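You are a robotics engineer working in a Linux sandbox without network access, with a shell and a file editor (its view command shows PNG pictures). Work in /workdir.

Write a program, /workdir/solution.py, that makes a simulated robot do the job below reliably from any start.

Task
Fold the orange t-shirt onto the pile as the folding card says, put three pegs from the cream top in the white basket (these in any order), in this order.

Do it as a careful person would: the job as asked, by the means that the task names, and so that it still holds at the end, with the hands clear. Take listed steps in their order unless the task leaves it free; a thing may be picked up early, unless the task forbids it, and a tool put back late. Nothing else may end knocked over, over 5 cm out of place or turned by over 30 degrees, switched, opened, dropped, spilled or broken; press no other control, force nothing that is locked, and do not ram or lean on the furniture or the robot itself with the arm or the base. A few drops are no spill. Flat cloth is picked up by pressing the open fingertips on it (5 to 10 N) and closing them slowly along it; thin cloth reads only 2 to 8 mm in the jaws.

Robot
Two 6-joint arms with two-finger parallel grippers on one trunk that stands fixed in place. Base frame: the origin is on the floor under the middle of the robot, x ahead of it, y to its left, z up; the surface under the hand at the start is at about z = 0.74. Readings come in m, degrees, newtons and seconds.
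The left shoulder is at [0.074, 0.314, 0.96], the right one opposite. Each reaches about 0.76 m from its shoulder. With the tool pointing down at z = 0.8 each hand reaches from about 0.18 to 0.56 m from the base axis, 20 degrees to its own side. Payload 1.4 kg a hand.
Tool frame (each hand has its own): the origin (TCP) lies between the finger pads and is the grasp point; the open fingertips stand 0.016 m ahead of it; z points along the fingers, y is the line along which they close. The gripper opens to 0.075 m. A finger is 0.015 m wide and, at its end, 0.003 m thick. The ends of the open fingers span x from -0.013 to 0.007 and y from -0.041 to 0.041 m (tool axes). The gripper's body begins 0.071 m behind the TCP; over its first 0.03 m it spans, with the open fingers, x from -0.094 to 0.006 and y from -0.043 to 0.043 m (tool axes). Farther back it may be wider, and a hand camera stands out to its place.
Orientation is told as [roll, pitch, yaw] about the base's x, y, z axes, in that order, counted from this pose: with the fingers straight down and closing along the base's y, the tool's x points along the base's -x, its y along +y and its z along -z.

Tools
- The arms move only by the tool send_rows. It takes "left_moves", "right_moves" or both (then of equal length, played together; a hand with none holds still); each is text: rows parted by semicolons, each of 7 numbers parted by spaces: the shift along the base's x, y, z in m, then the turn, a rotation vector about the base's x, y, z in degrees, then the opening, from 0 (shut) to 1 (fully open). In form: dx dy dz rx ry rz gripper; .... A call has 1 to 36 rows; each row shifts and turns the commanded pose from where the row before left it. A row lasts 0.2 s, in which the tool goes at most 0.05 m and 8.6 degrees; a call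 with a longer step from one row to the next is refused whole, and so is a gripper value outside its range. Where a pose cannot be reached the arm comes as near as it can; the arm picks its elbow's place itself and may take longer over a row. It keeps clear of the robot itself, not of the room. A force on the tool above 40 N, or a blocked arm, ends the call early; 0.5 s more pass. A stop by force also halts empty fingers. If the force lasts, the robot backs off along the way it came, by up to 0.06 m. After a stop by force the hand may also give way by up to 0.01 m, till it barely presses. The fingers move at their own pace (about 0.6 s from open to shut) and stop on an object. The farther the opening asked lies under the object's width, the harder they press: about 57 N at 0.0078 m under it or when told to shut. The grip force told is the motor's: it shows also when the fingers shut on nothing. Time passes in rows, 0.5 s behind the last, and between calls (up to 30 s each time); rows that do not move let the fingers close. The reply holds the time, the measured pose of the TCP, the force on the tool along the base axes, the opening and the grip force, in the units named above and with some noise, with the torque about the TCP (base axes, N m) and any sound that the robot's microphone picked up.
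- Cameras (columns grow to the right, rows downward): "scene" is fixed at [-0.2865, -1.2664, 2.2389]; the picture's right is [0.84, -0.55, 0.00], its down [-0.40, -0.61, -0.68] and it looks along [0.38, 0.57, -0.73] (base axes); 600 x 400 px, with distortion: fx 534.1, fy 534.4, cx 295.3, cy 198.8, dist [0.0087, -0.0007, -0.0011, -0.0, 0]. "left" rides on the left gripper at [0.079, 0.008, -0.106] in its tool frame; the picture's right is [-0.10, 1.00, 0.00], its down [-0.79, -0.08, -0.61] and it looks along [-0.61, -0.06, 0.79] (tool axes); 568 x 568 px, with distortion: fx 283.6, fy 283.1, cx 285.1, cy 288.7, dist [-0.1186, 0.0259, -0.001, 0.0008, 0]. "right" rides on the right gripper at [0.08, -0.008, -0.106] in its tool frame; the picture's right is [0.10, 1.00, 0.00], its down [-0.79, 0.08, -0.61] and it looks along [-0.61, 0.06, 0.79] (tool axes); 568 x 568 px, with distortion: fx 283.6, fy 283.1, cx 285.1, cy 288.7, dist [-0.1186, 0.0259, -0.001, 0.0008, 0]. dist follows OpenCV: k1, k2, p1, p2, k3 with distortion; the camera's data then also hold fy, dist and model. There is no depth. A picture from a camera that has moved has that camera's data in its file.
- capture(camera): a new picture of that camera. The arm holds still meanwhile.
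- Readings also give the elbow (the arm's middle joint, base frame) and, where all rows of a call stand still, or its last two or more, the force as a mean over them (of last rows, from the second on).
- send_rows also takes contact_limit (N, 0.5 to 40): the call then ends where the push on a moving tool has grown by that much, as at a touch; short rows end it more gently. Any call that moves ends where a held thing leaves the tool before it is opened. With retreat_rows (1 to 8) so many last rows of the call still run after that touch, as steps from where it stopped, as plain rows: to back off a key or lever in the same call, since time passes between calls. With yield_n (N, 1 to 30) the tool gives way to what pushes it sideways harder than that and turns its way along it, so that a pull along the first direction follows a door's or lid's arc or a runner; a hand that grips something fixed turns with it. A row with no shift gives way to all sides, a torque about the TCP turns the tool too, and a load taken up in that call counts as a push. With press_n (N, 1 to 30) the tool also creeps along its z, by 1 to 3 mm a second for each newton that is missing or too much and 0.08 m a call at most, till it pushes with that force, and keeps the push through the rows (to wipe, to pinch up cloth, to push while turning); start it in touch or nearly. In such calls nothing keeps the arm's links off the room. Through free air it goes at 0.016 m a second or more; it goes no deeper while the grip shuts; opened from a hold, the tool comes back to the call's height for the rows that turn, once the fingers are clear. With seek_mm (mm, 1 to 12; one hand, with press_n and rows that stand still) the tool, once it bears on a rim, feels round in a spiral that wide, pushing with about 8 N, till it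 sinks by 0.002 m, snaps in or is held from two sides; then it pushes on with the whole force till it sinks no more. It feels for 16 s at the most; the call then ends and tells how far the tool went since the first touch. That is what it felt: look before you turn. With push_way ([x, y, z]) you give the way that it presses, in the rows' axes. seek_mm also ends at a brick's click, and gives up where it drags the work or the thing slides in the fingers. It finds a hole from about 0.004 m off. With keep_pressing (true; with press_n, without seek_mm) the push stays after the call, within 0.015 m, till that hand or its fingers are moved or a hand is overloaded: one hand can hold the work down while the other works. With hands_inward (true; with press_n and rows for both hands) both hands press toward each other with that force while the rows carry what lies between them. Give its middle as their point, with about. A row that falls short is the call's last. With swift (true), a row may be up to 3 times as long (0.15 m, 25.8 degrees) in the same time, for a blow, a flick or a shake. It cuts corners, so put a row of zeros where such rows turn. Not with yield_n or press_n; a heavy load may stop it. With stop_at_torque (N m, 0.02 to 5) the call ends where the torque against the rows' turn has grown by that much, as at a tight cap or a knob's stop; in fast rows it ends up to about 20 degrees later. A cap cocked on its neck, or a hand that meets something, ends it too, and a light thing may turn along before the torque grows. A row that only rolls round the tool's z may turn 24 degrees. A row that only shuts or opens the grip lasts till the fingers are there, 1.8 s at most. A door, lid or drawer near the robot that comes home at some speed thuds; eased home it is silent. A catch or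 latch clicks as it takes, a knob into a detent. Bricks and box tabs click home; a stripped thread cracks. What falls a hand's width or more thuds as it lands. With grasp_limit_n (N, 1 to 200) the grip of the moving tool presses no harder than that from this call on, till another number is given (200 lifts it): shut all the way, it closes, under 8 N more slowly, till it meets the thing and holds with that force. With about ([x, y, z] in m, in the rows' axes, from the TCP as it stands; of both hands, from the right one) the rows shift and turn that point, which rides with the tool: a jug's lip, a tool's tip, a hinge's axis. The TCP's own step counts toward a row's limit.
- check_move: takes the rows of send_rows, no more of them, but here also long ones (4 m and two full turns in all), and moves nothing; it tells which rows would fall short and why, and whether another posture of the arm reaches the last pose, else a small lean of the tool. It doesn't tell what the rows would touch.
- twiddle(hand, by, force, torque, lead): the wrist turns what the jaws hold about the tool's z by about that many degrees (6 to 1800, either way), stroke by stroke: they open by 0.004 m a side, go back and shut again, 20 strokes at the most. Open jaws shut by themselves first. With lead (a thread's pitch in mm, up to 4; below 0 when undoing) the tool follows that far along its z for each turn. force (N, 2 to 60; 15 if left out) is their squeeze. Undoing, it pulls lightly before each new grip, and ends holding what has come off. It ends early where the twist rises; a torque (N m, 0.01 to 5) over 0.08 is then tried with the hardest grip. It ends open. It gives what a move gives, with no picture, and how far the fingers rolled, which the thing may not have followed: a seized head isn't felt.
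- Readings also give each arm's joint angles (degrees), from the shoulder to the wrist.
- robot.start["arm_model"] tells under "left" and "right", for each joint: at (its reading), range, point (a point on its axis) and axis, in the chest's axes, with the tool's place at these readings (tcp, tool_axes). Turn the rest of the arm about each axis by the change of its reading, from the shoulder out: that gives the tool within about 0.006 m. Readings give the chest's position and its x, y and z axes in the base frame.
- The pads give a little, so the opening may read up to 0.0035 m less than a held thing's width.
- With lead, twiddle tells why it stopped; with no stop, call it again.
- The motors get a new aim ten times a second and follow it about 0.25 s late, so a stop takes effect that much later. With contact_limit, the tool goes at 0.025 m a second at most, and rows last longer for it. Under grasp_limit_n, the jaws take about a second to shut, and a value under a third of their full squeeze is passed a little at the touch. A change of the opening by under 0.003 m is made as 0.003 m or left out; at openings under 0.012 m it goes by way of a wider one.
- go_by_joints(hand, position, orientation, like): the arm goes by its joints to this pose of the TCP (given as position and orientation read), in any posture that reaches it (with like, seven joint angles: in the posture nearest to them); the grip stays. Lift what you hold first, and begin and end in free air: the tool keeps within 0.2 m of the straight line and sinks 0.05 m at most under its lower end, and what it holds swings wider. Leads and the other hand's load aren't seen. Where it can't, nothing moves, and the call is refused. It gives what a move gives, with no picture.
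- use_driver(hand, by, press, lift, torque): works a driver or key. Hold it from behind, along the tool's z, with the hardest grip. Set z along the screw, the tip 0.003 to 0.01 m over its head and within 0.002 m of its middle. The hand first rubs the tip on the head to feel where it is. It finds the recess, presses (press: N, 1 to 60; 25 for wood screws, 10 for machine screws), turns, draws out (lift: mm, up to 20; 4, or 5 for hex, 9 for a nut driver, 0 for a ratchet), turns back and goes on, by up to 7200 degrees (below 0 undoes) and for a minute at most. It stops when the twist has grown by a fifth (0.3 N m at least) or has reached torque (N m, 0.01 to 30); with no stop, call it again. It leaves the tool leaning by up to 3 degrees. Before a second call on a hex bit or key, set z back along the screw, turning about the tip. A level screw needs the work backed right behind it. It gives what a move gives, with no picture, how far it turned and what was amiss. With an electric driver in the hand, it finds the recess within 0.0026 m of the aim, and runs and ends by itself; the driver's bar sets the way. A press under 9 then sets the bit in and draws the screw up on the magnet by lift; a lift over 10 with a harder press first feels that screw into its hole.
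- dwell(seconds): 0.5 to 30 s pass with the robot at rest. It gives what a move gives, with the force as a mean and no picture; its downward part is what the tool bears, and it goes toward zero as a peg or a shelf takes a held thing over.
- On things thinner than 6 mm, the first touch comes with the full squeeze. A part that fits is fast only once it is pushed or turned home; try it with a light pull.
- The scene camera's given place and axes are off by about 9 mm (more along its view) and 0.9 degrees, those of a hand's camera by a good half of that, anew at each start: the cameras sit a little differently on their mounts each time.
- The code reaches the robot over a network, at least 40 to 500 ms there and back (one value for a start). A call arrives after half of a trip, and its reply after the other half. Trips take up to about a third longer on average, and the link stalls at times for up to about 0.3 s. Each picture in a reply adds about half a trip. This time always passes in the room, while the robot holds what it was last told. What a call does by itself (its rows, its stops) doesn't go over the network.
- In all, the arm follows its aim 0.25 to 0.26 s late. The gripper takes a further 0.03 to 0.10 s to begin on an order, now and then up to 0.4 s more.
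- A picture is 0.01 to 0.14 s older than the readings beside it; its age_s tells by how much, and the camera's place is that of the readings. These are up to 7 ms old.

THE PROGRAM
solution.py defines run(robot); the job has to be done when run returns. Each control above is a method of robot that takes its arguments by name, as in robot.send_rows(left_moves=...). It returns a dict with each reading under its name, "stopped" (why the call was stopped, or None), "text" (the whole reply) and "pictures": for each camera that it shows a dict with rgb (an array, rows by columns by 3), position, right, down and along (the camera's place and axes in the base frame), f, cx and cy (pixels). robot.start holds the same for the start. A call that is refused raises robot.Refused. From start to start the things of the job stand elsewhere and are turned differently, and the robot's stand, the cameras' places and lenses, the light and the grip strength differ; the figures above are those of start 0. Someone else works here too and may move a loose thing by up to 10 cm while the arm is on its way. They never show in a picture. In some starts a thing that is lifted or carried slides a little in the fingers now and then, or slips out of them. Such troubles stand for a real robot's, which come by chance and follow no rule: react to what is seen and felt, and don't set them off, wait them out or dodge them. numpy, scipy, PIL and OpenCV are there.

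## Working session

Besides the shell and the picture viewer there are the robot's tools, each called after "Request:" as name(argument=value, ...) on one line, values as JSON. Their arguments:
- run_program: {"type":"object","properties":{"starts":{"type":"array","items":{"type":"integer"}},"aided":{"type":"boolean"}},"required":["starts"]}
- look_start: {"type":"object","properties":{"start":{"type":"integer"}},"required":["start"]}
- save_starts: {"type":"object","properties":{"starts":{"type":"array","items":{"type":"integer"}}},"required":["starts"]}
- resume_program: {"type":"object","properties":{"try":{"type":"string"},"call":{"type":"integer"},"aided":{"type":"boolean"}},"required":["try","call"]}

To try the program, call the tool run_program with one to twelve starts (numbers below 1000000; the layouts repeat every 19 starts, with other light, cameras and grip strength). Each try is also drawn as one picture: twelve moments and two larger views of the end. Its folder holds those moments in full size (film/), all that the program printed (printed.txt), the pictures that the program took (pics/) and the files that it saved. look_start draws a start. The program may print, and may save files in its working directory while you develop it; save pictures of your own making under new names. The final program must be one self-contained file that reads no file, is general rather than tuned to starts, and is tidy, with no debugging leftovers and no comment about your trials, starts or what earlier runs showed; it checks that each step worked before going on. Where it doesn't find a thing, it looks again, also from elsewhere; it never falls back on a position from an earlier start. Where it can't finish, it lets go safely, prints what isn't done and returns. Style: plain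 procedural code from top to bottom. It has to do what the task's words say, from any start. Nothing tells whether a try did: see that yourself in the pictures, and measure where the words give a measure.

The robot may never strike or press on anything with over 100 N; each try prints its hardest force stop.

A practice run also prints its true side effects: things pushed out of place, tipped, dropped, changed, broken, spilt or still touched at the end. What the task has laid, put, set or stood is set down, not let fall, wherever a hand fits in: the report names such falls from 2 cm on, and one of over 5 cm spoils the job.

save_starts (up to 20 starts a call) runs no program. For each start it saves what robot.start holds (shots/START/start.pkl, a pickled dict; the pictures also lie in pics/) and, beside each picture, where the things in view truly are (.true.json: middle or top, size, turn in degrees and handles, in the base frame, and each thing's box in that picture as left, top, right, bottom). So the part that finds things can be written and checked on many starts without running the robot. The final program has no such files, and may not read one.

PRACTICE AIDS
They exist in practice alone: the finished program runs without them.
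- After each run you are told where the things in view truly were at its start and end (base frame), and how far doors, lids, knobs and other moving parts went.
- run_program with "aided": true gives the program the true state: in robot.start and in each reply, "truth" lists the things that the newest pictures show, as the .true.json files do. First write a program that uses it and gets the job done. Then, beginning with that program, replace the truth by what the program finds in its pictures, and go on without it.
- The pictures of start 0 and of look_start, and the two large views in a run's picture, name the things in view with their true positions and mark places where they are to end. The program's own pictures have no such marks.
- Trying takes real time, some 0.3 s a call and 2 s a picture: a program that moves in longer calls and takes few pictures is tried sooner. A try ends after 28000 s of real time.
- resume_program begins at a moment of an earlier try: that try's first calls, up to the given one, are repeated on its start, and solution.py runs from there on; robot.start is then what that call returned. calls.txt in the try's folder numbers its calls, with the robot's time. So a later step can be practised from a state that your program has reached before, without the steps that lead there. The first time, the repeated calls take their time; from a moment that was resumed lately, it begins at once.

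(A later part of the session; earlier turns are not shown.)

```bash
cd /workdir && cat cloth.py fold.py
```

```text
# ---------------------------------------------------------------- handling cloth

def level_pinch(job, hand, xy, yaw, end):
    """Tool axes that close along a level line across yaw, leaning about that line as little as the reach allows.

    The wrist has to keep this yaw as far as the place end. Returns the lean and the axes, or None.
    """
    out, out_at_end = bearing(xy - job[hand]["base"]), bearing(end - job[hand]["base"])
    ways = [way for way in sorted((yaw, yaw + np.pi), key=lambda angle: abs(wrap(angle - out)))
            if abs(wrap(way - out_at_end)) < 1.85]
    for lean in np.arange(0, 0.73, 0.04):
        for way in ways:
            axes = tool_axes(way, lean * np.sign(np.cos(way - out)))
            if reaches(job, hand, at(xy, CLOTH), axes, 0.07) and reaches(job, hand, at(xy, CLOTH + 0.04), axes):
                return lean, axes
    return None


def lift_off(job, hands, height=0.04, grip=None):
    move(job, (0.03, {hand: within_reach(job, hand, job[hand]["goal"][0] + height * UP, job[hand]["goal"][1]) + (grip,)
                      for hand in hands}))


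def rolled(axes, inward, roll):
    """The tool's axes with the outer finger lowered, so that it reaches the table beside the cloth."""
    return turn(roll * np.cross(at(inward, 0), UP)) @ axes


def lowest_corner(axes, opening=0.0):
    """How far the lowest corner of the fingertips lies under their middle."""
    return max(0.011 * axes[2, 0], -0.007 * axes[2, 0]) + abs(axes[2, 1]) * opening / 2


def touch_down(job, places, force, floor=CLOTH, clearance=0.04):
    """Presses the fingertips down; places gives each hand (middle between the fingers, axes, opening in m)."""
    tips = {hand: at(xy, floor + lowest_corner(axes)) for hand, (xy, axes, _) in places.items()}
    move(job, (FAST, {hand: within_reach(job, hand, tips[hand] + clearance * UP, axes) + (opening / FULL_OPEN,)
                      for hand, (_, axes, opening) in places.items()}),
         (0.018, {hand: (tips[hand] + 0.018 * UP, axes, None) for hand, (_, axes, _) in places.items()}))
    say("above", *miss(job, places))
    trim(job, places)
    play(job, {hand: [(tips[hand] + z * UP, axes, opening / FULL_OPEN, share * force)
                      for z, share in ((0.011, 0), (0.005, 0), (0, 0.15), (0, 0.55), (0, 1))]
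               for hand, (_, axes, opening) in places.items()})
    say("down", *miss(job, places))


def shut(job, hands, force):
    job["reply"] = job["robot"].send_rows(**{hand + "_moves": "0 0 0 0 0 0 0" for hand in hands}, grasp_limit_n=force)
    for hand in hands:
        job[hand]["grip"] = 0.0
        if job["reply"]["stopped"]:
            take_reading(job[hand], job["reply"], hand)
            job[hand]["goal"] = true_pose(job, hand)


def holding(job, hands, least=0.0008):
    return all(job["reply"][hand + "_width"] > least for hand in hands)


def shut_on_cloth(job, hands):
    """Shuts the fingers slowly, and once more with all their force where the cloth has given way between them."""
    shut(job, hands, 50)
    slack = [hand for hand in hands if holding(job, [hand]) and job["reply"][hand + "_gripper_force"] < 25]
    if slack:
        say("slack", [(job["reply"][hand + "_width"], job["reply"][hand + "_gripper_force"]) for hand in slack])
        wider = {hand: (job["reply"][hand + "_width"] + 0.004) / FULL_OPEN for hand in slack}
        job["robot"].send_rows(**{hand + "_moves": row_text([[0] * 6 + [wider[hand]]]) for hand in slack})
        shut(job, slack, 200)


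def pinch(job, least, grasp, floor=CLOTH, clearance=0.04):
    """Pinches up cloth till the jaws read as wide as least asks of each hand; returns the places pressed, or None.

    grasp(hand, deeper) gives a place to press, so much deeper in the cloth than the first one. A closing hand slides
    toward the finger that bears the load, so the other finger is set lower for the next attempt.
    """
    places, empty = {}, list(least)
    tilts, deeper = {hand: np.zeros(3) for hand in least}, dict.fromkeys(least, 0.0)
    for attempt in range(4):
        for hand in empty:
            xy, axes, opening = grasp(hand, deeper[hand])
            places[hand] = (xy, turn(tilts[hand]) @ axes, opening)
        touch_down(job, {hand: places[hand] for hand in empty}, PINCH_FORCE, floor, clearance)
        before = {hand: true_pose(job, hand)[0] for hand in empty}
        shut_on_cloth(job, empty)
        say("pinched", [job["reply"][hand + "_width"] for hand in empty], [job["reply"][hand + "_gripper_force"] for hand in empty], *miss(job, empty))
        empty = [hand for hand in empty if not holding(job, [hand], max(THINNEST, least[hand] - 0.0003 * attempt))]
        if not empty:
            return places
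        for hand in empty:
            line = places[hand][1][:, 1]
            tilts[hand] += np.clip(5 * (true_pose(job, hand)[0] - before[hand]) @ line, -0.06, 0.06) * np.cross(line, UP)
            deeper[hand] += 0.004 if holding(job, [hand], THINNEST) else 0.012
        leaving = empty if attempt < 3 else list(least)
        play(job, {hand: [job[hand]["goal"] + (share * places[hand][2] / FULL_OPEN, 2.0) for share in (0.4, 0.8, 1.2)]
                   for hand in leaving})
        lift_off(job, leaving, clearance)
    return None


def let_go(job, onward, opening=0.3):
    """Opens the fingers a little and strokes the cloth that they held out flat, each hand along its way in onward."""
    here = {hand: job[hand]["goal"] for hand in onward}
    steps = ((0.001, 0.001), (0.003, 0.001), (0.005, 0.0), (0.015, 0.0), (0.028, 0.001), (0.04, 0.005), (0.048, 0.018),
             (0.048, 0.045))
    carry(job, {hand: [within_reach(job, hand, here[hand][0] + at(d * onward[hand], z), here[hand][1], 0.4) + (opening,)
                       for d, z in steps] for hand in onward})


def feel_down(job, hand, tip, axes, grip, beyond=0.012):
    """Lowers the hand to this pose, or so much beyond it, and stops where it meets something."""
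    move(job, (0.025, {hand: (tip + 0.026 * UP, axes, grip)}))
    trim(job, [hand])
    play(job, {hand: [(tip + 0.02 * UP, axes, grip)]})
    for _ in range(3):
        heights = np.arange(min(true_pose(job, hand)[0][2], tip[2] + 0.02) - 0.003, tip[2] - beyond, -0.003)
        whole = len(heights) == 0 or play(job, {hand: [(at(tip, z), axes, grip) for z in heights]}, contact_limit=6)
        say("felt", whole, (true_pose(job, hand)[0] - tip) * 1000)
        if whole or true_pose(job, hand)[0][2] < tip[2] + 0.011:
            break


def put_down(job, hand, floor):
    """Lowers what the hand may still hold toward this level, opens the fingers and rises."""
    tip, axes = job[hand]["goal"]
    if job[hand]["grip"] == 0 and holding(job, [hand]):
        heights = np.arange(tip[2] - 0.005, floor, -0.005)
        play(job, {hand: [within_reach(job, hand, at(tip, z), axes) + (0.0,) for z in np.r_[tip[2], heights]]}, contact_limit=8)
    play(job, {hand: [job[hand]["goal"] + (0.5,)] * 3})
    lift_off(job, [hand], max(0.0, TABLE + 0.12 - job[hand]["goal"][0][2]))


def shifted(frame, u, v=0.0):
    return np.r_[to_world(frame, [u, v]), frame[2]]


def frame_at(middle, angle, own_middle=MIDDLE):
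    return np.r_[middle - own_middle[0] * heading(angle), angle]


def frames_between(first, last, own_middle=MIDDLE, lead=lambda share: share):
    """Frames that take the cloth's middle from one to the other while it turns evenly."""
    swing = wrap(last[2] - first[2])
    a, b = to_world(first, own_middle), to_world(last, own_middle)
    count = int(np.linalg.norm(b - a) / 0.02 + abs(swing) / 0.12) + 2
    return [frame_at(a + lead(share) * (b - a), first[2] + share * swing, own_middle) for share in np.linspace(0, 1, count)]


def slide(job, holds, frames, floor=CLOTH + 0.001, opening=0.008, clearance=0.04, force=SLIDE_FORCE):
    """Presses on the cloth and slides it through the frames; holds gives each hand its spot, first yaw and lean."""
    def place(hand, frame, spot):
        _, yaw, lean = holds[hand]
        axes = turn([-SIDE[hand] * lean, 0, 0]) @ tool_axes(yaw + frame[2] - frames[0][2])
        return within_reach(job, hand, at(to_world(frame, spot), floor), axes, 0.8)

    first = {hand: place(hand, frames[0], holds[hand][0]) for hand in holds}
    touch_down(job, {hand: (tip[:2], axes, opening) for hand, (tip, axes) in first.items()}, force, floor, clearance)
    paths = {hand: [place(hand, frame, to_frame(frames[0], first[hand][0])) + (opening / FULL_OPEN, force)
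                    for frame in frames[1:]] for hand in holds}
    carry(job, paths)
    say("slid", *miss(job, holds))
    if max(np.linalg.norm(shortfall(job, hand)[:2]) for hand in holds) > 0.006:
        trim(job, holds, np.array([1, 1, 0]))
        play(job, {hand: path[-1:] for hand, path in paths.items()})
        say("slid", *miss(job, holds))
    for hand in holds:
        job[hand]["goal"] = true_pose(job, hand)
    lift_off(job, holds, clearance)


# ---------------------------------------------------------------- measuring cloth

def track(views, frame, outline, sides=None, heights=(CLOTH, CLOTH)):
    """Fits the frame so that the views show these sides of the outline; also returns how many edge points agree."""
    seen = []
    for view in views:
        points, normals = edges_on_table(view, *heights)
        rays = points - view["place"]
        seen.append((points, normals, rays, (rays ** 2).sum(1) / -rays[:, 2] / view["f"]))
    prior = np.r_[0.04, 0.04, 0.15, [0.004] * 3 * len(views)] ** -2.0
    x = np.zeros(len(prior))
    for near in (0.04, 0.03, 0.02, 0.02, 0.012, 0.008, 0.005, 0.003, 0.002):
        normal, pull, agreeing = np.diag(prior), -x * prior, 0
        for k, (points, normals, rays, pixel) in enumerate(seen):
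            error, facing, gap = match_outline(frame + x[:3], outline, points, normals, sides)
            lever = points[:, :2] - frame[:2] - x[:2]
            slope = np.zeros((len(points), len(x)))
            slope[:, :3] = -np.c_[facing, lever[:, 0] * facing[:, 1] - lever[:, 1] * facing[:, 0]]
            slope[:, 3 + 3 * k:6 + 3 * k] = np.cross(rays, np.c_[facing, -(facing * rays[:, :2]).sum(1) / rays[:, 2]])
            error = error + slope[:, 3:] @ x[3:]
            weight = 1 / (1 + (gap / (near + 2 * pixel)) ** 2) ** 2 / (4 * pixel + 1.5 * near) ** 2
            normal += slope.T @ (slope * weight[:, None])
            pull -= slope.T @ (error * weight)
            agreeing += int((gap < near + 2 * pixel).sum())
        x += np.linalg.solve(normal, pull)
    return frame + x[:3], agreeing


def find_near(job, views, frame, outline, z):
    """The frame, turned by no more than 45 degrees from this one, where the views show this outline off the pile."""
    angles = np.degrees(frame[2]) + np.arange(-45, 46, 5)
    found, seen = find_shape(views, orange_votes, outline, angles, z, to_world(job["pile"], PILE))
    say("near", seen, (found - frame) * 1000)
    if seen < 0.4:
        raise Trouble("the t-shirt does not lie as it should")
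    return found


def overview(job, xy):
    """Pictures of this place from both hands."""
    views = visit(job, {hand: ([max(xy[0] - 0.03, 0.26), xy[1] + SIDE[hand] * 0.13, 0.96], 0.0, 0.04) for hand in HANDS})
    keep(*views)
    return views


def look_at(job, hand, xy, yaw=None, height=0.34):
    """A picture that shows this place clear of the fingers, from about so high over the table."""
    yaw = bearing(xy - job[hand]["base"]) if yaw is None else yaw
    for lean in np.arange(0, 1.2, 0.04):
        high = height * min(1.0, 1.25 - 0.8 * lean)
        axes = tool_axes(yaw, lean)
        tip = at(xy - high * np.tan(min(lean + 0.22, 1.0)) * heading(yaw), TABLE + high) + axes @ [-0.08, 0, 0.106 + TIP]
        if reaches(job, hand, tip, axes, 0.08):
            break
    tip, axes = within_reach(job, hand, at(tip, max(tip[2], TABLE + 0.1)), axes)
    travel(job, {hand: (tip, axes, 1.0)})
    view = look(job, hand)
    keep(view)
    return view


def clip_outline(outline, side, limit):
    """The outline with what lies beyond v = side * limit folded away."""
    points = []
    for a, b in zip(outline, np.roll(outline, -1, 0)):
        da, db = side * a[1] - limit, side * b[1] - limit
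        if da <= 0:
            points.append(a)
        if da * db < 0:
            points.append(a + (b - a) * da / (da - db))
    return np.array(points)


def sides_within(outline, side, limit):
    return np.minimum(side * outline[:, 1], side * np.roll(outline, -1, 0)[:, 1]) < limit - 1e-6


def edges_facing(views, frame, angle, heights, least):
    """The cloth's edge points, as u and v in the frame, that face the way of this angle in it."""
    seen = [edges_on_table(view, *heights) for view in views]
    return np.vstack([to_frame(frame, points[normals @ heading(frame[2] + angle) > least]) for points, normals in seen])


def fold_line(views, frame, side, along=(0.02, 0.4), heights=STRIP_HEIGHTS):
    """How far from the frame's middle line the folded edge on this side lies, as a function of u."""
    uv = edges_facing(views, frame, side * np.pi / 2, heights, 0.85) * [1, side]
    u, v = uv[(uv[:, 0] > along[0]) & (uv[:, 0] < along[1]) & (np.abs(uv[:, 1] - HALF_WIDTH) < 0.045)].T
    say("  line", side, along, len(u))
    if len(u) < 8:
        return np.poly1d([HALF_WIDTH])
    line = np.array([0.0, np.median(v)])
    if np.ptp(u) > 0.5 * np.ptp(along):
        for near in (0.03, 0.015, 0.008, 0.005):
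            line = np.polyfit(u, v, 1, w=1 / (1 + ((v - np.polyval(line, u)) / near) ** 2))
    return np.poly1d(line)


def centred(views, frame, along, heights=STRIP_HEIGHTS):
    """The frame moved onto the line midway between the folded edges along this stretch, and the width there."""
    left, right = (fold_line(views, frame, side, along, heights) for side in (1, -1))
    middle = (left - right) / 2
    say("WIDTH", (left + right)(along), middle(along))
    return np.r_[to_world(frame, [0, middle(0)]), frame[2] + np.arctan(middle(1) - middle(0))], (left + right)(np.mean(along))


def filled(outline):
    """Points all over a shape, no more than about 3 cm apart."""
    rim = np.vstack([np.linspace(a, b, int(np.linalg.norm(b - a) / 0.03) + 2)[:-1]
                     for a, b in zip(outline, np.roll(outline, -1, 0))])
    middle = rim.mean(0)
    return np.vstack([middle + share * (rim - middle) for share in (1.0, 0.8, 0.55, 0.3)])


def clearance(things, points):
    """The least distance from these points to the things, each a frame with its half length and half width."""
    gaps = [np.abs(to_frame(frame, points)) - half for frame, half in things]
    return min([np.min(np.linalg.norm(np.maximum(gap, 0), axis=1) + np.minimum(gap.max(1), 0)) for gap in gaps] + [1.0])


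def crowding(job, things, points):
    """0 where these points lie on the table and well off the things, and growing quickly where they do not."""
    return 30 * (max(0.0, 0.02 - clearance(things, points)) + max(0.0, job["edge"] + 0.005 - points[:, 0].min()))


def strain(job, poses):
    """How far the hands have to lean and fall short for these poses."""
    worst = 0.0
    for hand, (tip, axes) in poses.items():
        place, leaned = within_reach(job, hand, tip, axes, 0.7)
        if inverse(job[hand], place, leaned)[1] < 0.07:
            return np.inf
        worst = max(worst, np.linalg.norm(turn_vector(leaned @ axes.T)) + 40 * np.linalg.norm(place - tip))
    return worst


# ---------------------------------------------------------------- finding the shirt and the pile

def find_shirt(job):
    """The flat shirt's rough frame and the pictures that show it."""
    views = []
    for x, y, z, yaw, lean in ((0.3, 0.195, 1.02, 0.35, 0.25), (0.36, 0.3, 1.04, 0.0, 0.35), (0.28, 0.36, 1.04, 0.7, 0.3)):
        views += visit(job, {hand: ([x, SIDE[hand] * y - 0.075, z], -SIDE[hand] * yaw - 0.05, lean) for hand in HANDS})
        shirt, seen = find_shape(views, orange_votes, OUTLINE, range(0, 360, 5), CLOTH)
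        say("shirt seen", seen)
        if seen > 0.5:
            return shirt, views
    raise Trouble("the t-shirt is not to be seen")


def survey(job):
    """Finds the flat shirt and calibrates arms and cameras on it."""
    shirt, views = find_shirt(job)
    shirt, agreeing = calibrate(job, views, shirt)
    x, y = to_world(shirt, [0.23, 0.0])
    for dx, dy, z, yaw, lean in ((-0.10, 0.36, 0.98, 1.2, 0.2), (0.0, 0.2, 0.87, 1.0, 0.2), (-0.13, 0.15, 0.86, 0.0, 0.0),
                                 (-0.12, 0.16, 0.93, -0.5, 0.0)):
        views += visit(job, {hand: ([x + dx, y + SIDE[hand] * dy, z], -SIDE[hand] * yaw, lean) for hand in HANDS})
        if yaw > 1.1:
            views.append(look(job, "scene"))
    shirt, agreeing = calibrate(job, views, shirt)
    spots = {hand: within_reach(job, hand, at([x - 0.08, y + SIDE[hand] * 0.12], CLOTH), tool_axes(0.0)) for hand in HANDS}
    touch_down(job, {hand: (tip[:2], axes, 0.0) for hand, (tip, axes) in spots.items()}, 8.0)
    for _ in range(3):
        light = [hand for hand in HANDS if job["reply"][hand + "_force"][2] < 6.5]
        if light:
            play(job, {hand: [(job[hand]["goal"][0] - 0.008 * UP, job[hand]["goal"][1], 0.0, 8.0)] for hand in light})
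    shirt, agreeing = calibrate(job, views, shirt, [(hand, read_joints(job["reply"], hand)) for hand in HANDS])
    say("calibrated", agreeing, [true_pose(job, hand)[0] for hand in HANDS])
    lift_off(job, HANDS, 0.12)
    if sum(agreeing) < 400:
        raise Trouble("the t-shirt does not lie flat")
    job["first"], job["edge"] = shirt, to_world(shirt, OUTLINE)[:, 0].min() - 0.02
    return shirt


# ---------------------------------------------------------------- folding the sides in

# Where a side is pinched, how far inside that spot the pinch truly holds, and how far out the crease is to lie there.
HEM_GRASP = {"spot": np.array([0.013, 0.1525]), "hold": np.array([0.001, -0.032]), "crease": 0.085, "along": (-0.02, 0.2),
             "inward": np.array([0.0, -1.0]), "slants": (0.0, 0.2, -0.2, 0.4, -0.4), "rest": 0.007,
             "least": 0.002}
SLEEVE_GRASP = {"spot": np.array([0.3335, 0.2385]), "hold": np.array([0.003, -0.0385]), "crease": 0.098, "along": (0.24, 0.44),
                "inward": np.array([-0.7, -0.7]), "slants": (0.28, 0.0, 0.5, -0.26, 0.7, -0.52), "rest": 0.016,
                "least": THINNEST}


def flap_parts(shirt):
    """Which hand takes the hem's corner and which the sleeve's tip."""
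    return dict(zip(HANDS, (SLEEVE_GRASP, HEM_GRASP) if np.sin(shirt[2]) > 0 else (HEM_GRASP, SLEEVE_GRASP)))


def flap_grasp(job, shirt, side, hand, part, deeper):
    """The pinch nearest to the hem's corner or the sleeve's tip, and at least so deep, that the hand reaches."""
    best = (np.inf, None)
    end = to_world(shirt, (part["spot"] + part["hold"]) * [1, -side] + [0, side * (2 * part["crease"] - 0.04)])
    for inset in np.arange(deeper, 0.06, 0.004):
        xy = to_world(shirt, (part["spot"] + inset * part["inward"]) * [1, side])
        for slant in part["slants"]:
            cost = 40 * inset + 0.7 * abs(slant - part["slants"][0])
            found = level_pinch(job, hand, xy, shirt[2] - side * slant, end) if cost < best[0] else None
            if found and cost + found[0] < best[0]:
                inward = found[1][:2, 1] * np.sign(found[1][:2, 1] @ (to_world(shirt, MIDDLE) - xy))
                best = (cost + found[0], (xy, rolled(found[1], inward, 0.05), PINCH))
                note = (hand, inset, slant, "lean", round(np.degrees(found[0])), "yaw", round(np.degrees(bearing(found[1][:, 1])) - 90))  # dev
    if best[1] is None:
        raise Trouble("a side of the t-shirt is out of reach")
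    say("grasp", *note)
    return best[1]


def fold_over(job, shirt, side, parts):
    """Lifts these parts of one side and lays them over onto the back; returns the frame that the shirt is drawn to."""
    places = pinch(job, {hand: part["least"] for hand, part in parts.items()},
                   lambda hand, deeper: flap_grasp(job, shirt, side, hand, parts[hand], deeper))
    if places is None:
        return shirt
    flip, onward = np.array([1, side]), -side * heading(shirt[2] + np.pi / 2)
    paths, strokes = {hand: [] for hand in parts}, {}
    for hand, part in parts.items():
        start, spot = (to_frame(shirt, point) * flip for point in (true_pose(job, hand)[0], places[hand][0]))
        held, axis = spot + part["hold"], part["crease"] + 0.010
        upright = tool_axes(bearing(places[hand][1][:, 1]) - np.pi / 2)
        for t in np.linspace(0.2, np.pi, 14):
            share = t / np.pi
            r = (start[1] - axis) * (1 - share) + max(held[1] - part["crease"], 0.02) * share
            uv = np.array([start[0] * (1 - share) + held[0] * share, axis + r * np.cos(t)])
            z = 0.007 + (0.7 * (1 - 0.28 * share) * r + 0.008) * np.sin(t) + (part["rest"] - 0.007) * share ** 3
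            axes = between((0, places[hand][1], 0), (0, upright, 0), share)[1]
            paths[hand].append(within_reach(job, hand, at(to_world(shirt, uv * flip), CLOTH + z), axes, 0.8) + (0.0,))
        strokes[hand] = onward * min(1 + 30 * (part["spot"][1] - spot[1]), 1.6)
    carry(job, paths)
    say("end", *miss(job, parts))
    trim(job, [hand for hand in parts if shortfall(job, hand)[2] < 0], 0.8 * UP)
    let_go(job, strokes)
    return shirt - np.r_[0.008 * onward, 0]


def unfolded_parts(views, shirt, side):
    """The parts of this side that still lie outside the crease, each with its outermost spot."""
    parts = {}
    for hand, part in flap_parts(shirt).items():
        points = grid(shirt, part["along"], sorted((side * 0.13, side * (part["spot"][1] + 0.02))), 0.004)
        votes = sum(sample(view, orange_votes(view), points, CLOTH + 0.005) for view in views)
        uv = to_frame(shirt, points[votes > 0.5]) * [1, side]
        say("unfolded", hand, len(uv))
        if len(uv) > 30:
            spot = uv[np.argmax(uv @ [-0.2 * (part is HEM_GRASP), 1])] + [0.01 * (part is HEM_GRASP), -0.014]
            parts[hand] = dict(part, spot=spot, inward=np.array([0.0, -1.0]))
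    return parts


def fold_side(job, shirt, side, outline, sides=None):
    """Folds this side in till nothing of it lies outside; the shirt is then known by these sides of the outline."""
    parts = flap_parts(shirt)
    for _ in range(3):
        shirt = fold_over(job, shirt, side, parts)
        views = overview(job, to_world(shirt, MIDDLE))
        shirt = track(views, shirt, outline, sides)[0]
        parts = unfolded_parts(views, shirt, side)
        if not parts:
            return shirt, views
    raise Trouble("a side of the t-shirt does not stay folded in")


def place_for_far_flap(job, shirt, side, shape):
    """A free place for the shirt, as near to the robot as can be, where both hands reach its far side."""
    home, square, best = to_world(shirt, MIDDLE), np.sign(np.sin(shirt[2])) * np.pi / 2, (np.inf, None)
    points = filled(shape)
    for swing in (0.0, 0.12, 0.24, 0.36):
        for y in home[1] + np.arange(-0.04, 0.201, 0.02):
            frame = frame_at([0.0, y], shirt[2] + wrap(square * (1 + swing / (np.pi / 2)) - shirt[2]))
            frame[0] += max(job["edge"] + 0.005, 0.218) - to_world(frame, shape)[:, 0].min()
            far = max(np.linalg.norm(to_world(frame, part["spot"] * [1, -side]) - job[hand]["base"])
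                      for hand, part in flap_parts(frame).items())
            cost = (8 * max(far - 0.55, 0.0) + 0.6 * abs(y - home[1]) + 0.5 * swing
                    + max(crowding(job, things_on_table(job), to_world(between, points)) for between in ((frame + shirt) / 2, frame)))
            best = min(best, (cost, frame), key=lambda pair: pair[0])
    say("far flap place", best[0], to_world(best[1], MIDDLE) - home, np.degrees(best[1][2]))
    return best[1]


def measure_strip(views, shirt):
    """The frame of the shirt with both sides folded in, from the middle of its hem along its middle line."""
    return centred(views, track(views, shirt, STRIP, heights=STRIP_HEIGHTS)[0], (0.02, 0.4))[0]


def fold_sides(job, shirt):
    """Folds the near side in, draws the shirt nearer and folds the far side in."""
    stage("flat")
    views = overview(job, to_world(shirt, MIDDLE))
    shirt = track(views, find_near(job, views, shirt, OUTLINE, CLOTH), OUTLINE)[0]
    side = np.sign(to_frame(shirt, np.zeros(2))[1])
    rest = clip_outline(OUTLINE, side, 0.04)
    flat_sides = sides_within(rest, side, 0.04)
    stage("near")
    shirt, views = fold_side(job, shirt, side, rest, flat_sides)
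    near = fold_line(views, shirt, side)
    say("NEAR", near([0, 0.42]))
    mark(job, "near", shirt=shirt)
    goal = place_for_far_flap(job, shirt, side, clip_outline(OUTLINE, side, HALF_WIDTH))
    spots = {hand: 0.34 if part is SLEEVE_GRASP else 0.05 for hand, part in flap_parts(shirt).items()}
    slide(job, {hand: ([u, side * (near(u) - 0.03)], -SIDE[hand], 0.0) for hand, u in spots.items()}, frames_between(shirt, goal))
    stage("slid")
    shirt = track(overview(job, to_world(goal, MIDDLE)), goal, rest, flat_sides)[0]
    say("SLID", (shirt - goal) * 1000)
    mark(job, "slid", shirt=shirt)
    stage("far")
    shirt, views = fold_side(job, shirt, -side, STRIP)
    strip = measure_strip(views, shirt)
    mark(job, "far", shirt=strip)
    return strip
```

```bash
cd /workdir && cat see.py half.py
```

```text
# ---------------------------------------------------------------- finding the basket and the pegs

def tint(view):
    """How much bluer each pixel is than the cream table top."""
    if "tint" not in view:
        r, g, b = np.moveaxis(np.log(smooth(view) + 4), -1, 0)
        blue = b - (r + g) / 2
        view["tint"] = blue - np.percentile(blue[bare_mask(view) > 0], 30)
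    return view["tint"]


def white_votes(view):
    bare = cv2.erode(bare_mask(view), np.ones((7, 7), np.uint8))
    return np.clip((cv2.GaussianBlur(tint(view), (0, 0), 1.5) - 0.055) / 0.03, -1, 1) * bare - orange_mask(view)


def blue_things(view, z=TABLE):
    """Each blue thing that the picture shows on this level: its frame, its half length and half width."""
    blue = (tint(view) > 0.55) & (smooth(view)[..., 2] > 1.15 * smooth(view)[..., 1])
    _, labels, stats, _ = cv2.connectedComponentsWithStats(
        cv2.morphologyEx(blue.astype(np.uint8), cv2.MORPH_CLOSE, np.ones((5, 5), np.uint8)))
    things = []
    for label, (left, top, width, height, area) in enumerate(stats[1:], 1):
        if area < 40 or min(left, top) < 2 or left + width > labels.shape[1] - 2 or top + height > labels.shape[0] - 2:
            continue
        points = on_level(view, sight_lines(view, np.argwhere(labels == label)[:, ::-1]), z + 0.007)[:, :2]
        frame = np.r_[points.mean(0), bearing(np.linalg.eigh(np.cov(points.T))[1][:, 1])]
        low, high = np.percentile(to_frame(frame, points), [0.5, 99.5], axis=0)
        if np.linalg.norm(at(frame, z) - view["place"]) < 0.7:
            things.append((np.r_[to_world(frame, (low + high) / 2), frame[2]], (high - low) / 2))
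    return things


def find_pegs(views):
    """The pegs' frames, best seen first, and the other blue things."""
    things = [thing for view in views for thing in blue_things(view)]
    others = [(frame, half) for frame, half in things if 0.03 < half[1] and half[0] < 0.12]
    pegs = []
    for frame, half in sorted(things, key=lambda thing: abs(thing[1][0] - PEG[0]) + abs(thing[1][1] - PEG[1])):
        known = others + [(peg, PEG) for peg in pegs]
        if 0.018 < half[0] < 0.052 and half[1] < 0.022 and clearance(known, frame[None, :2]) > 0.01:
            pegs.append(frame)
    return pegs, others


def look_around(job, round_):
    """Pictures of the table to the left and to the right of the shirt's first place; other ones in each round."""
    y = to_world(job["first"], MIDDLE)[1]
    sides = {"left": min(y + 0.5, 0.42), "right": y - 0.42}
    views = []
    for x, z, inward, yaw in (((0.29, 1.0, 0.04, 0.0), (0.44, 0.97, -0.04, 0.0)),
                              ((0.3, 1.0, 0.2, 0.0), (0.36, 0.98, -0.02, -0.45)))[round_ % 2]:
        travel(job, {hand: within_reach(job, hand, np.array([x, sides[hand] - SIDE[hand] * inward, z]),
                                        tool_axes(SIDE[hand] * yaw)) + (1.0,) for hand in HANDS})
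        views += [look(job, hand) for hand in HANDS]
    keep(*views)
    return views


def find_basket(job, views):
    """The basket's frame and how well it is seen. The cards behind the pile are white too and are left out."""
    cards = to_world(np.r_[to_world(job["first"], MIDDLE), 0], [[-2, -0.1], [2, -0.1], [2, -2], [-2, -2]])
    return find_shape(views, white_votes, BASKET, range(0, 180, 5), BASKET_RIM, cards)


def find_things(job, shirt):
    """Finds the pile, the basket and the pegs."""
    views = []
    for round_ in range(2):
        views += look_around(job, round_)
        pile, pile_seen = find_shape(views, orange_votes, PILE, range(-45, 46, 5), TABLE + 0.025, to_world(shirt, OUTLINE))
        job["pile"] = track(views, pile, PILE, heights=PILE_HEIGHTS)[0]
        job["basket"], basket_seen = find_basket(job, views)
        job["pegs"], job["others"] = find_pegs(views)
        say("THINGS", pile_seen, basket_seen, job["pile"], job["basket"], job["pegs"], len(job["others"]))
        if pile_seen > 0.55 and basket_seen > 0.65 and len(job["pegs"]) >= 3:
            break
    if pile_seen < 0.4:
        raise Trouble("the pile is not to be seen")


def things_on_table(job):
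    return [(job["pile"], PILE[1]), (job["basket"], BASKET[1])] + [(peg, PEG) for peg in job["pegs"]] + job["others"]


# ---------------------------------------------------------------- folding along the length

# How the strip's hem and the packet's open end are pinched.
HEM_END = {"heights": STRIP_HEIGHTS, "opening": 0.044, "roll": 0.06, "floor": CLOTH, "clearance": 0.04}
OPEN_END = {"heights": PACKET_HEIGHTS, "opening": 0.052, "roll": 0.11, "floor": CLOTH + 0.002, "clearance": 0.055}


def side_by_side(frame, u, z, v=LANE, further=0.0):
    """Both hands over the cloth's edges, leaning away from each other so far that the arms keep clear, or further."""
    lean = 0.46 + 9 * max(0.059 - v, 0.0) + further
    return {hand: (at(to_world(frame, [u, SIDE[hand] * v]), z), tool_axes(frame[2] - SIDE[hand] * np.pi / 2, lean))
            for hand in HANDS}


def turning_hands(first):
    """The hand nearer to the strip's hem and the one nearer to its collar."""
    return ("right", "left") if np.sin(first[2]) > 0 else ("left", "right")


def far_hold(job, first, goal):
    """The spot, as near to the collar as the reach allows, by which to turn the strip, and how far off it comes to lie."""
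    near, far = turning_hands(first)
    for spot in np.linspace([0.34, 0.045], [0.26, 0.01], 5) * [1, SIDE[near]]:
        distance = np.linalg.norm(to_world(goal, spot) - job[far]["base"])
        if distance < 0.63:
            break
    return spot, distance


def folding_place(job, first):
    """A free place for the strip, hem toward the robot, where both hands reach well."""
    home, best = to_world(first, MIDDLE), (np.inf, None)
    points = filled(STRIP)
    for angle in np.arange(-0.3, 0.46, 0.15):
        for y in home[1] + np.arange(-0.12, 0.161, 0.02):
            frame = frame_at([0.0, y], angle)
            frame[0] += max(job["edge"] + 0.015 - to_world(frame, STRIP)[:, 0].min(),
                            0.25 - min(tip[0] for tip, _ in side_by_side(frame, 0.018, CLOTH).values()))
            spot, distance = far_hold(job, first, frame)
            cost = (0.3 * abs(angle) + 0.6 * abs(y - home[1]) + 2 * (0.34 - spot[0]) + 20 * max(distance - 0.63, 0.0)
                    + 10 * max(np.linalg.norm(to_world(frame, [0.21, 0.07]) - job["right"]["base"]) - 0.53, 0.0)
                    + max(crowding(job, things_on_table(job), to_world(step, points)) for step in turning(first, frame)[3::3] + [frame]))
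            if cost < best[0]:
                cost += max(strain(job, side_by_side(frame, 0.018, CLOTH)), strain(job, side_by_side(frame, 0.33, CLOTH + 0.03)))
                best = min(best, (cost, frame), key=lambda pair: pair[0])
    if best[1] is None:
        raise Trouble("there is no place within reach to fold the t-shirt")
    say("folding place", best[0], best[1], to_world(best[1], MIDDLE) - home, far_hold(job, first, best[1]))
    return best[1]


def turning(first, last):
    return frames_between(first, last, lead=lambda share: np.sin(share * np.pi / 2))


def steady_yaw(job, hand, spot, first, last):
    """The yaw to begin with so that the wrist has most room to turn with the cloth."""
    return np.mean([bearing(to_world(frame, spot) - job[hand]["base"]) for frame in (first, last)]) - wrap(last[2] - first[2]) / 2


def look_at_strip(job, strip):
    views = overview(job, to_world(strip, [0.12, 0]))
    return measure_strip(views, find_near(job, views, strip, STRIP, STRIP_HEIGHTS[1])), views


def turn_strip(job, strip):
    """Slides the strip round till its hem is toward the robot; returns its frame and the pictures that show it."""
    goal = folding_place(job, strip)
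    near, far = turning_hands(strip)
    spots = ((near, [0.055, -SIDE[near] * 0.04], 0.5), (far, far_hold(job, strip, goal)[0], 0.15))
    stage("turned")
    for _ in range(3):
        slide(job, {hand: (spot, steady_yaw(job, hand, spot, strip, goal), lean) for hand, spot, lean in spots},
              turning(strip, goal), CLOTH + 0.002)
        strip, views = look_at_strip(job, goal)
        say("TURNED", (strip - goal) * 1000)
        if np.linalg.norm(strip[:2] - goal[:2]) < 0.045 and abs(wrap(strip[2] - goal[2])) < 0.2:
            mark(job, "turned", shirt=strip)
            return strip, views
    raise Trouble("the t-shirt does not turn round")


def end_grasp(job, hand, frame, edge, lane, opening, roll):
    """A pinch with one finger just off the cloth's near end and the other on it, leaning no more than the reach asks."""
    poses = [side_by_side(frame, edge + opening / 2 - 0.005, CLOTH, lane, further)[hand] for further in np.arange(0, 0.3, 0.04)]
    poses = [(tip, rolled(axes, heading(frame[2]), roll)) for tip, axes in poses]
    tip, axes = within_reach(job, hand, *max(poses, key=lambda pose: min(inverse(job[hand], *pose)[1], 0.07)))
    return tip[:2], axes, opening


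def pinch_end(job, views, frame, end, least):
    """Pinches all layers at both corners of the near end, which lies about at the frame's origin.

    Returns the frame between the hands, how far that lies left of the cloth's middle line, and half the distance between
    the hands; or None.
    """
    middle, width = centred(views, frame, (0.0, 0.1), end["heights"])
    frame = np.r_[to_world(middle, [0.03, 0]) - 0.03 * heading(frame[2]), frame[2]]
    lane = np.clip(width / 2 - VAR["inset"], 0.055, 0.063)
    uv = edges_facing(views, frame, np.pi, (TABLE + 0.004, TABLE + 0.008), 0.5)
    seen = {hand: uv[(np.abs(uv - [0, SIDE[hand] * (lane + 0.005)]) < [0.04, 0.011]).all(1), 0] for hand in HANDS}
    edges = {hand: np.median(u) if len(u) else 0.0 for hand, u in seen.items()}
    say("END", lane, {hand: np.percentile(u, [10, 50, 90]) * 1000 for hand, u in seen.items() if len(u)})
    places = pinch(job, dict.fromkeys(HANDS, least),
                   lambda hand, deeper: end_grasp(job, hand, frame, edges[hand], max(lane - deeper / 2, 0.052),
                                                  min(end["opening"] + deeper, 0.066), end["roll"]),
                   end["floor"], end["clearance"])
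    if places is None:
        return None
    left, right = (to_frame(frame, places[hand][0])[1] for hand in HANDS)
    u = np.mean([to_frame(frame, true_pose(job, hand)[0])[0] for hand in HANDS])
    return shifted(frame, u, (left + right) / 2), (left + right) / 2, (left - right) / 2


def within_roll(job, hand, tip, axes):
    """The axes turned about the fingers as far as the wrist's range asks."""
    q, (least, most) = inverse(job[hand], tip, axes)[0], job[hand]["range"][5]
    return turn((np.clip(q[5], least + 0.09, most - 0.09) - q[5]) * true_forward(job[hand], q)[3][5]) @ axes


def carry_end(job, way):
    """Both hands carry the end that they hold through these (frame, z, half the distance between the hands)."""
    paths = {hand: [] for hand in HANDS}
    for i, (frame, z, v) in enumerate(way, 1):
        for hand, (tip, axes) in side_by_side(frame, 0.0, z, v).items():
            axes = between(job[hand]["goal"] + (0,), (tip, axes, 0), min(i / 4, 1))[1]
            paths[hand].append(within_reach(job, hand, tip, within_roll(job, hand, tip, axes), 0.7) + (0.0,))
    if not (carry(job, paths) and holding(job, HANDS)):
        raise Trouble("the hands could not carry the t-shirt's end")


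def arch(first, last, top, bottom, v, power):
    """A way for carry_end that leads from one frame to the other and falls ever more steeply."""
    return [(first + share * (last - first), bottom + (top - bottom) * (1 - share ** power), v)
            for share in np.sin(np.linspace(0, 1.2, 15)[1:]) / np.sin(1.2)]


def half_fold(job, strip, views):
    """Lifts the hem, which draws the collar nearer, and lays it over the shoulders; returns the packet's frame."""
    held = pinch_end(job, views, strip, HEM_END, 0.0025)
    if held is None:
        strip, views = look_at_strip(job, strip)
        held = pinch_end(job, views, strip, HEM_END, 0.0018)
    if held is None:
        raise Trouble("the fingers do not get hold of the hem")
    (hem, aside, v), height = held, 0.18
    carry_end(job, [(hem, CLOTH + z, v + 0.02 * z) for z in np.linspace(0.014, height, 8)])
    views = [look(job, hand) for hand in HANDS]
    keep(*views, tag="up")
    collar = np.minimum(STRIP[:, 0], np.roll(STRIP[:, 0], -1)) > 0.4
    drawn = track(views, shifted(strip, 0.064 - height), STRIP, collar, STRIP_HEIGHTS)[0]
    drawn = centred(views, drawn, (0.31, 0.42))[0]
    say("NECK", to_frame(strip, to_world(drawn, NECK)), drawn[2] - strip[2])
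    carry_end(job, arch(hem, shifted(drawn, NECK[0] - VAR["short"], aside), CLOTH + height, CLOTH + 0.017, v + 0.004, 2.5))
    say("half end", *miss(job, HANDS))
    trim(job, [hand for hand in HANDS if shortfall(job, hand)[2] < 0], VAR["half trim"] * UP)
    let_go(job, {hand: heading(drawn[2] + SIDE[hand] * VAR["fan"]) for hand in HANDS})
    return shifted(drawn, NECK[0] - 0.08)
```

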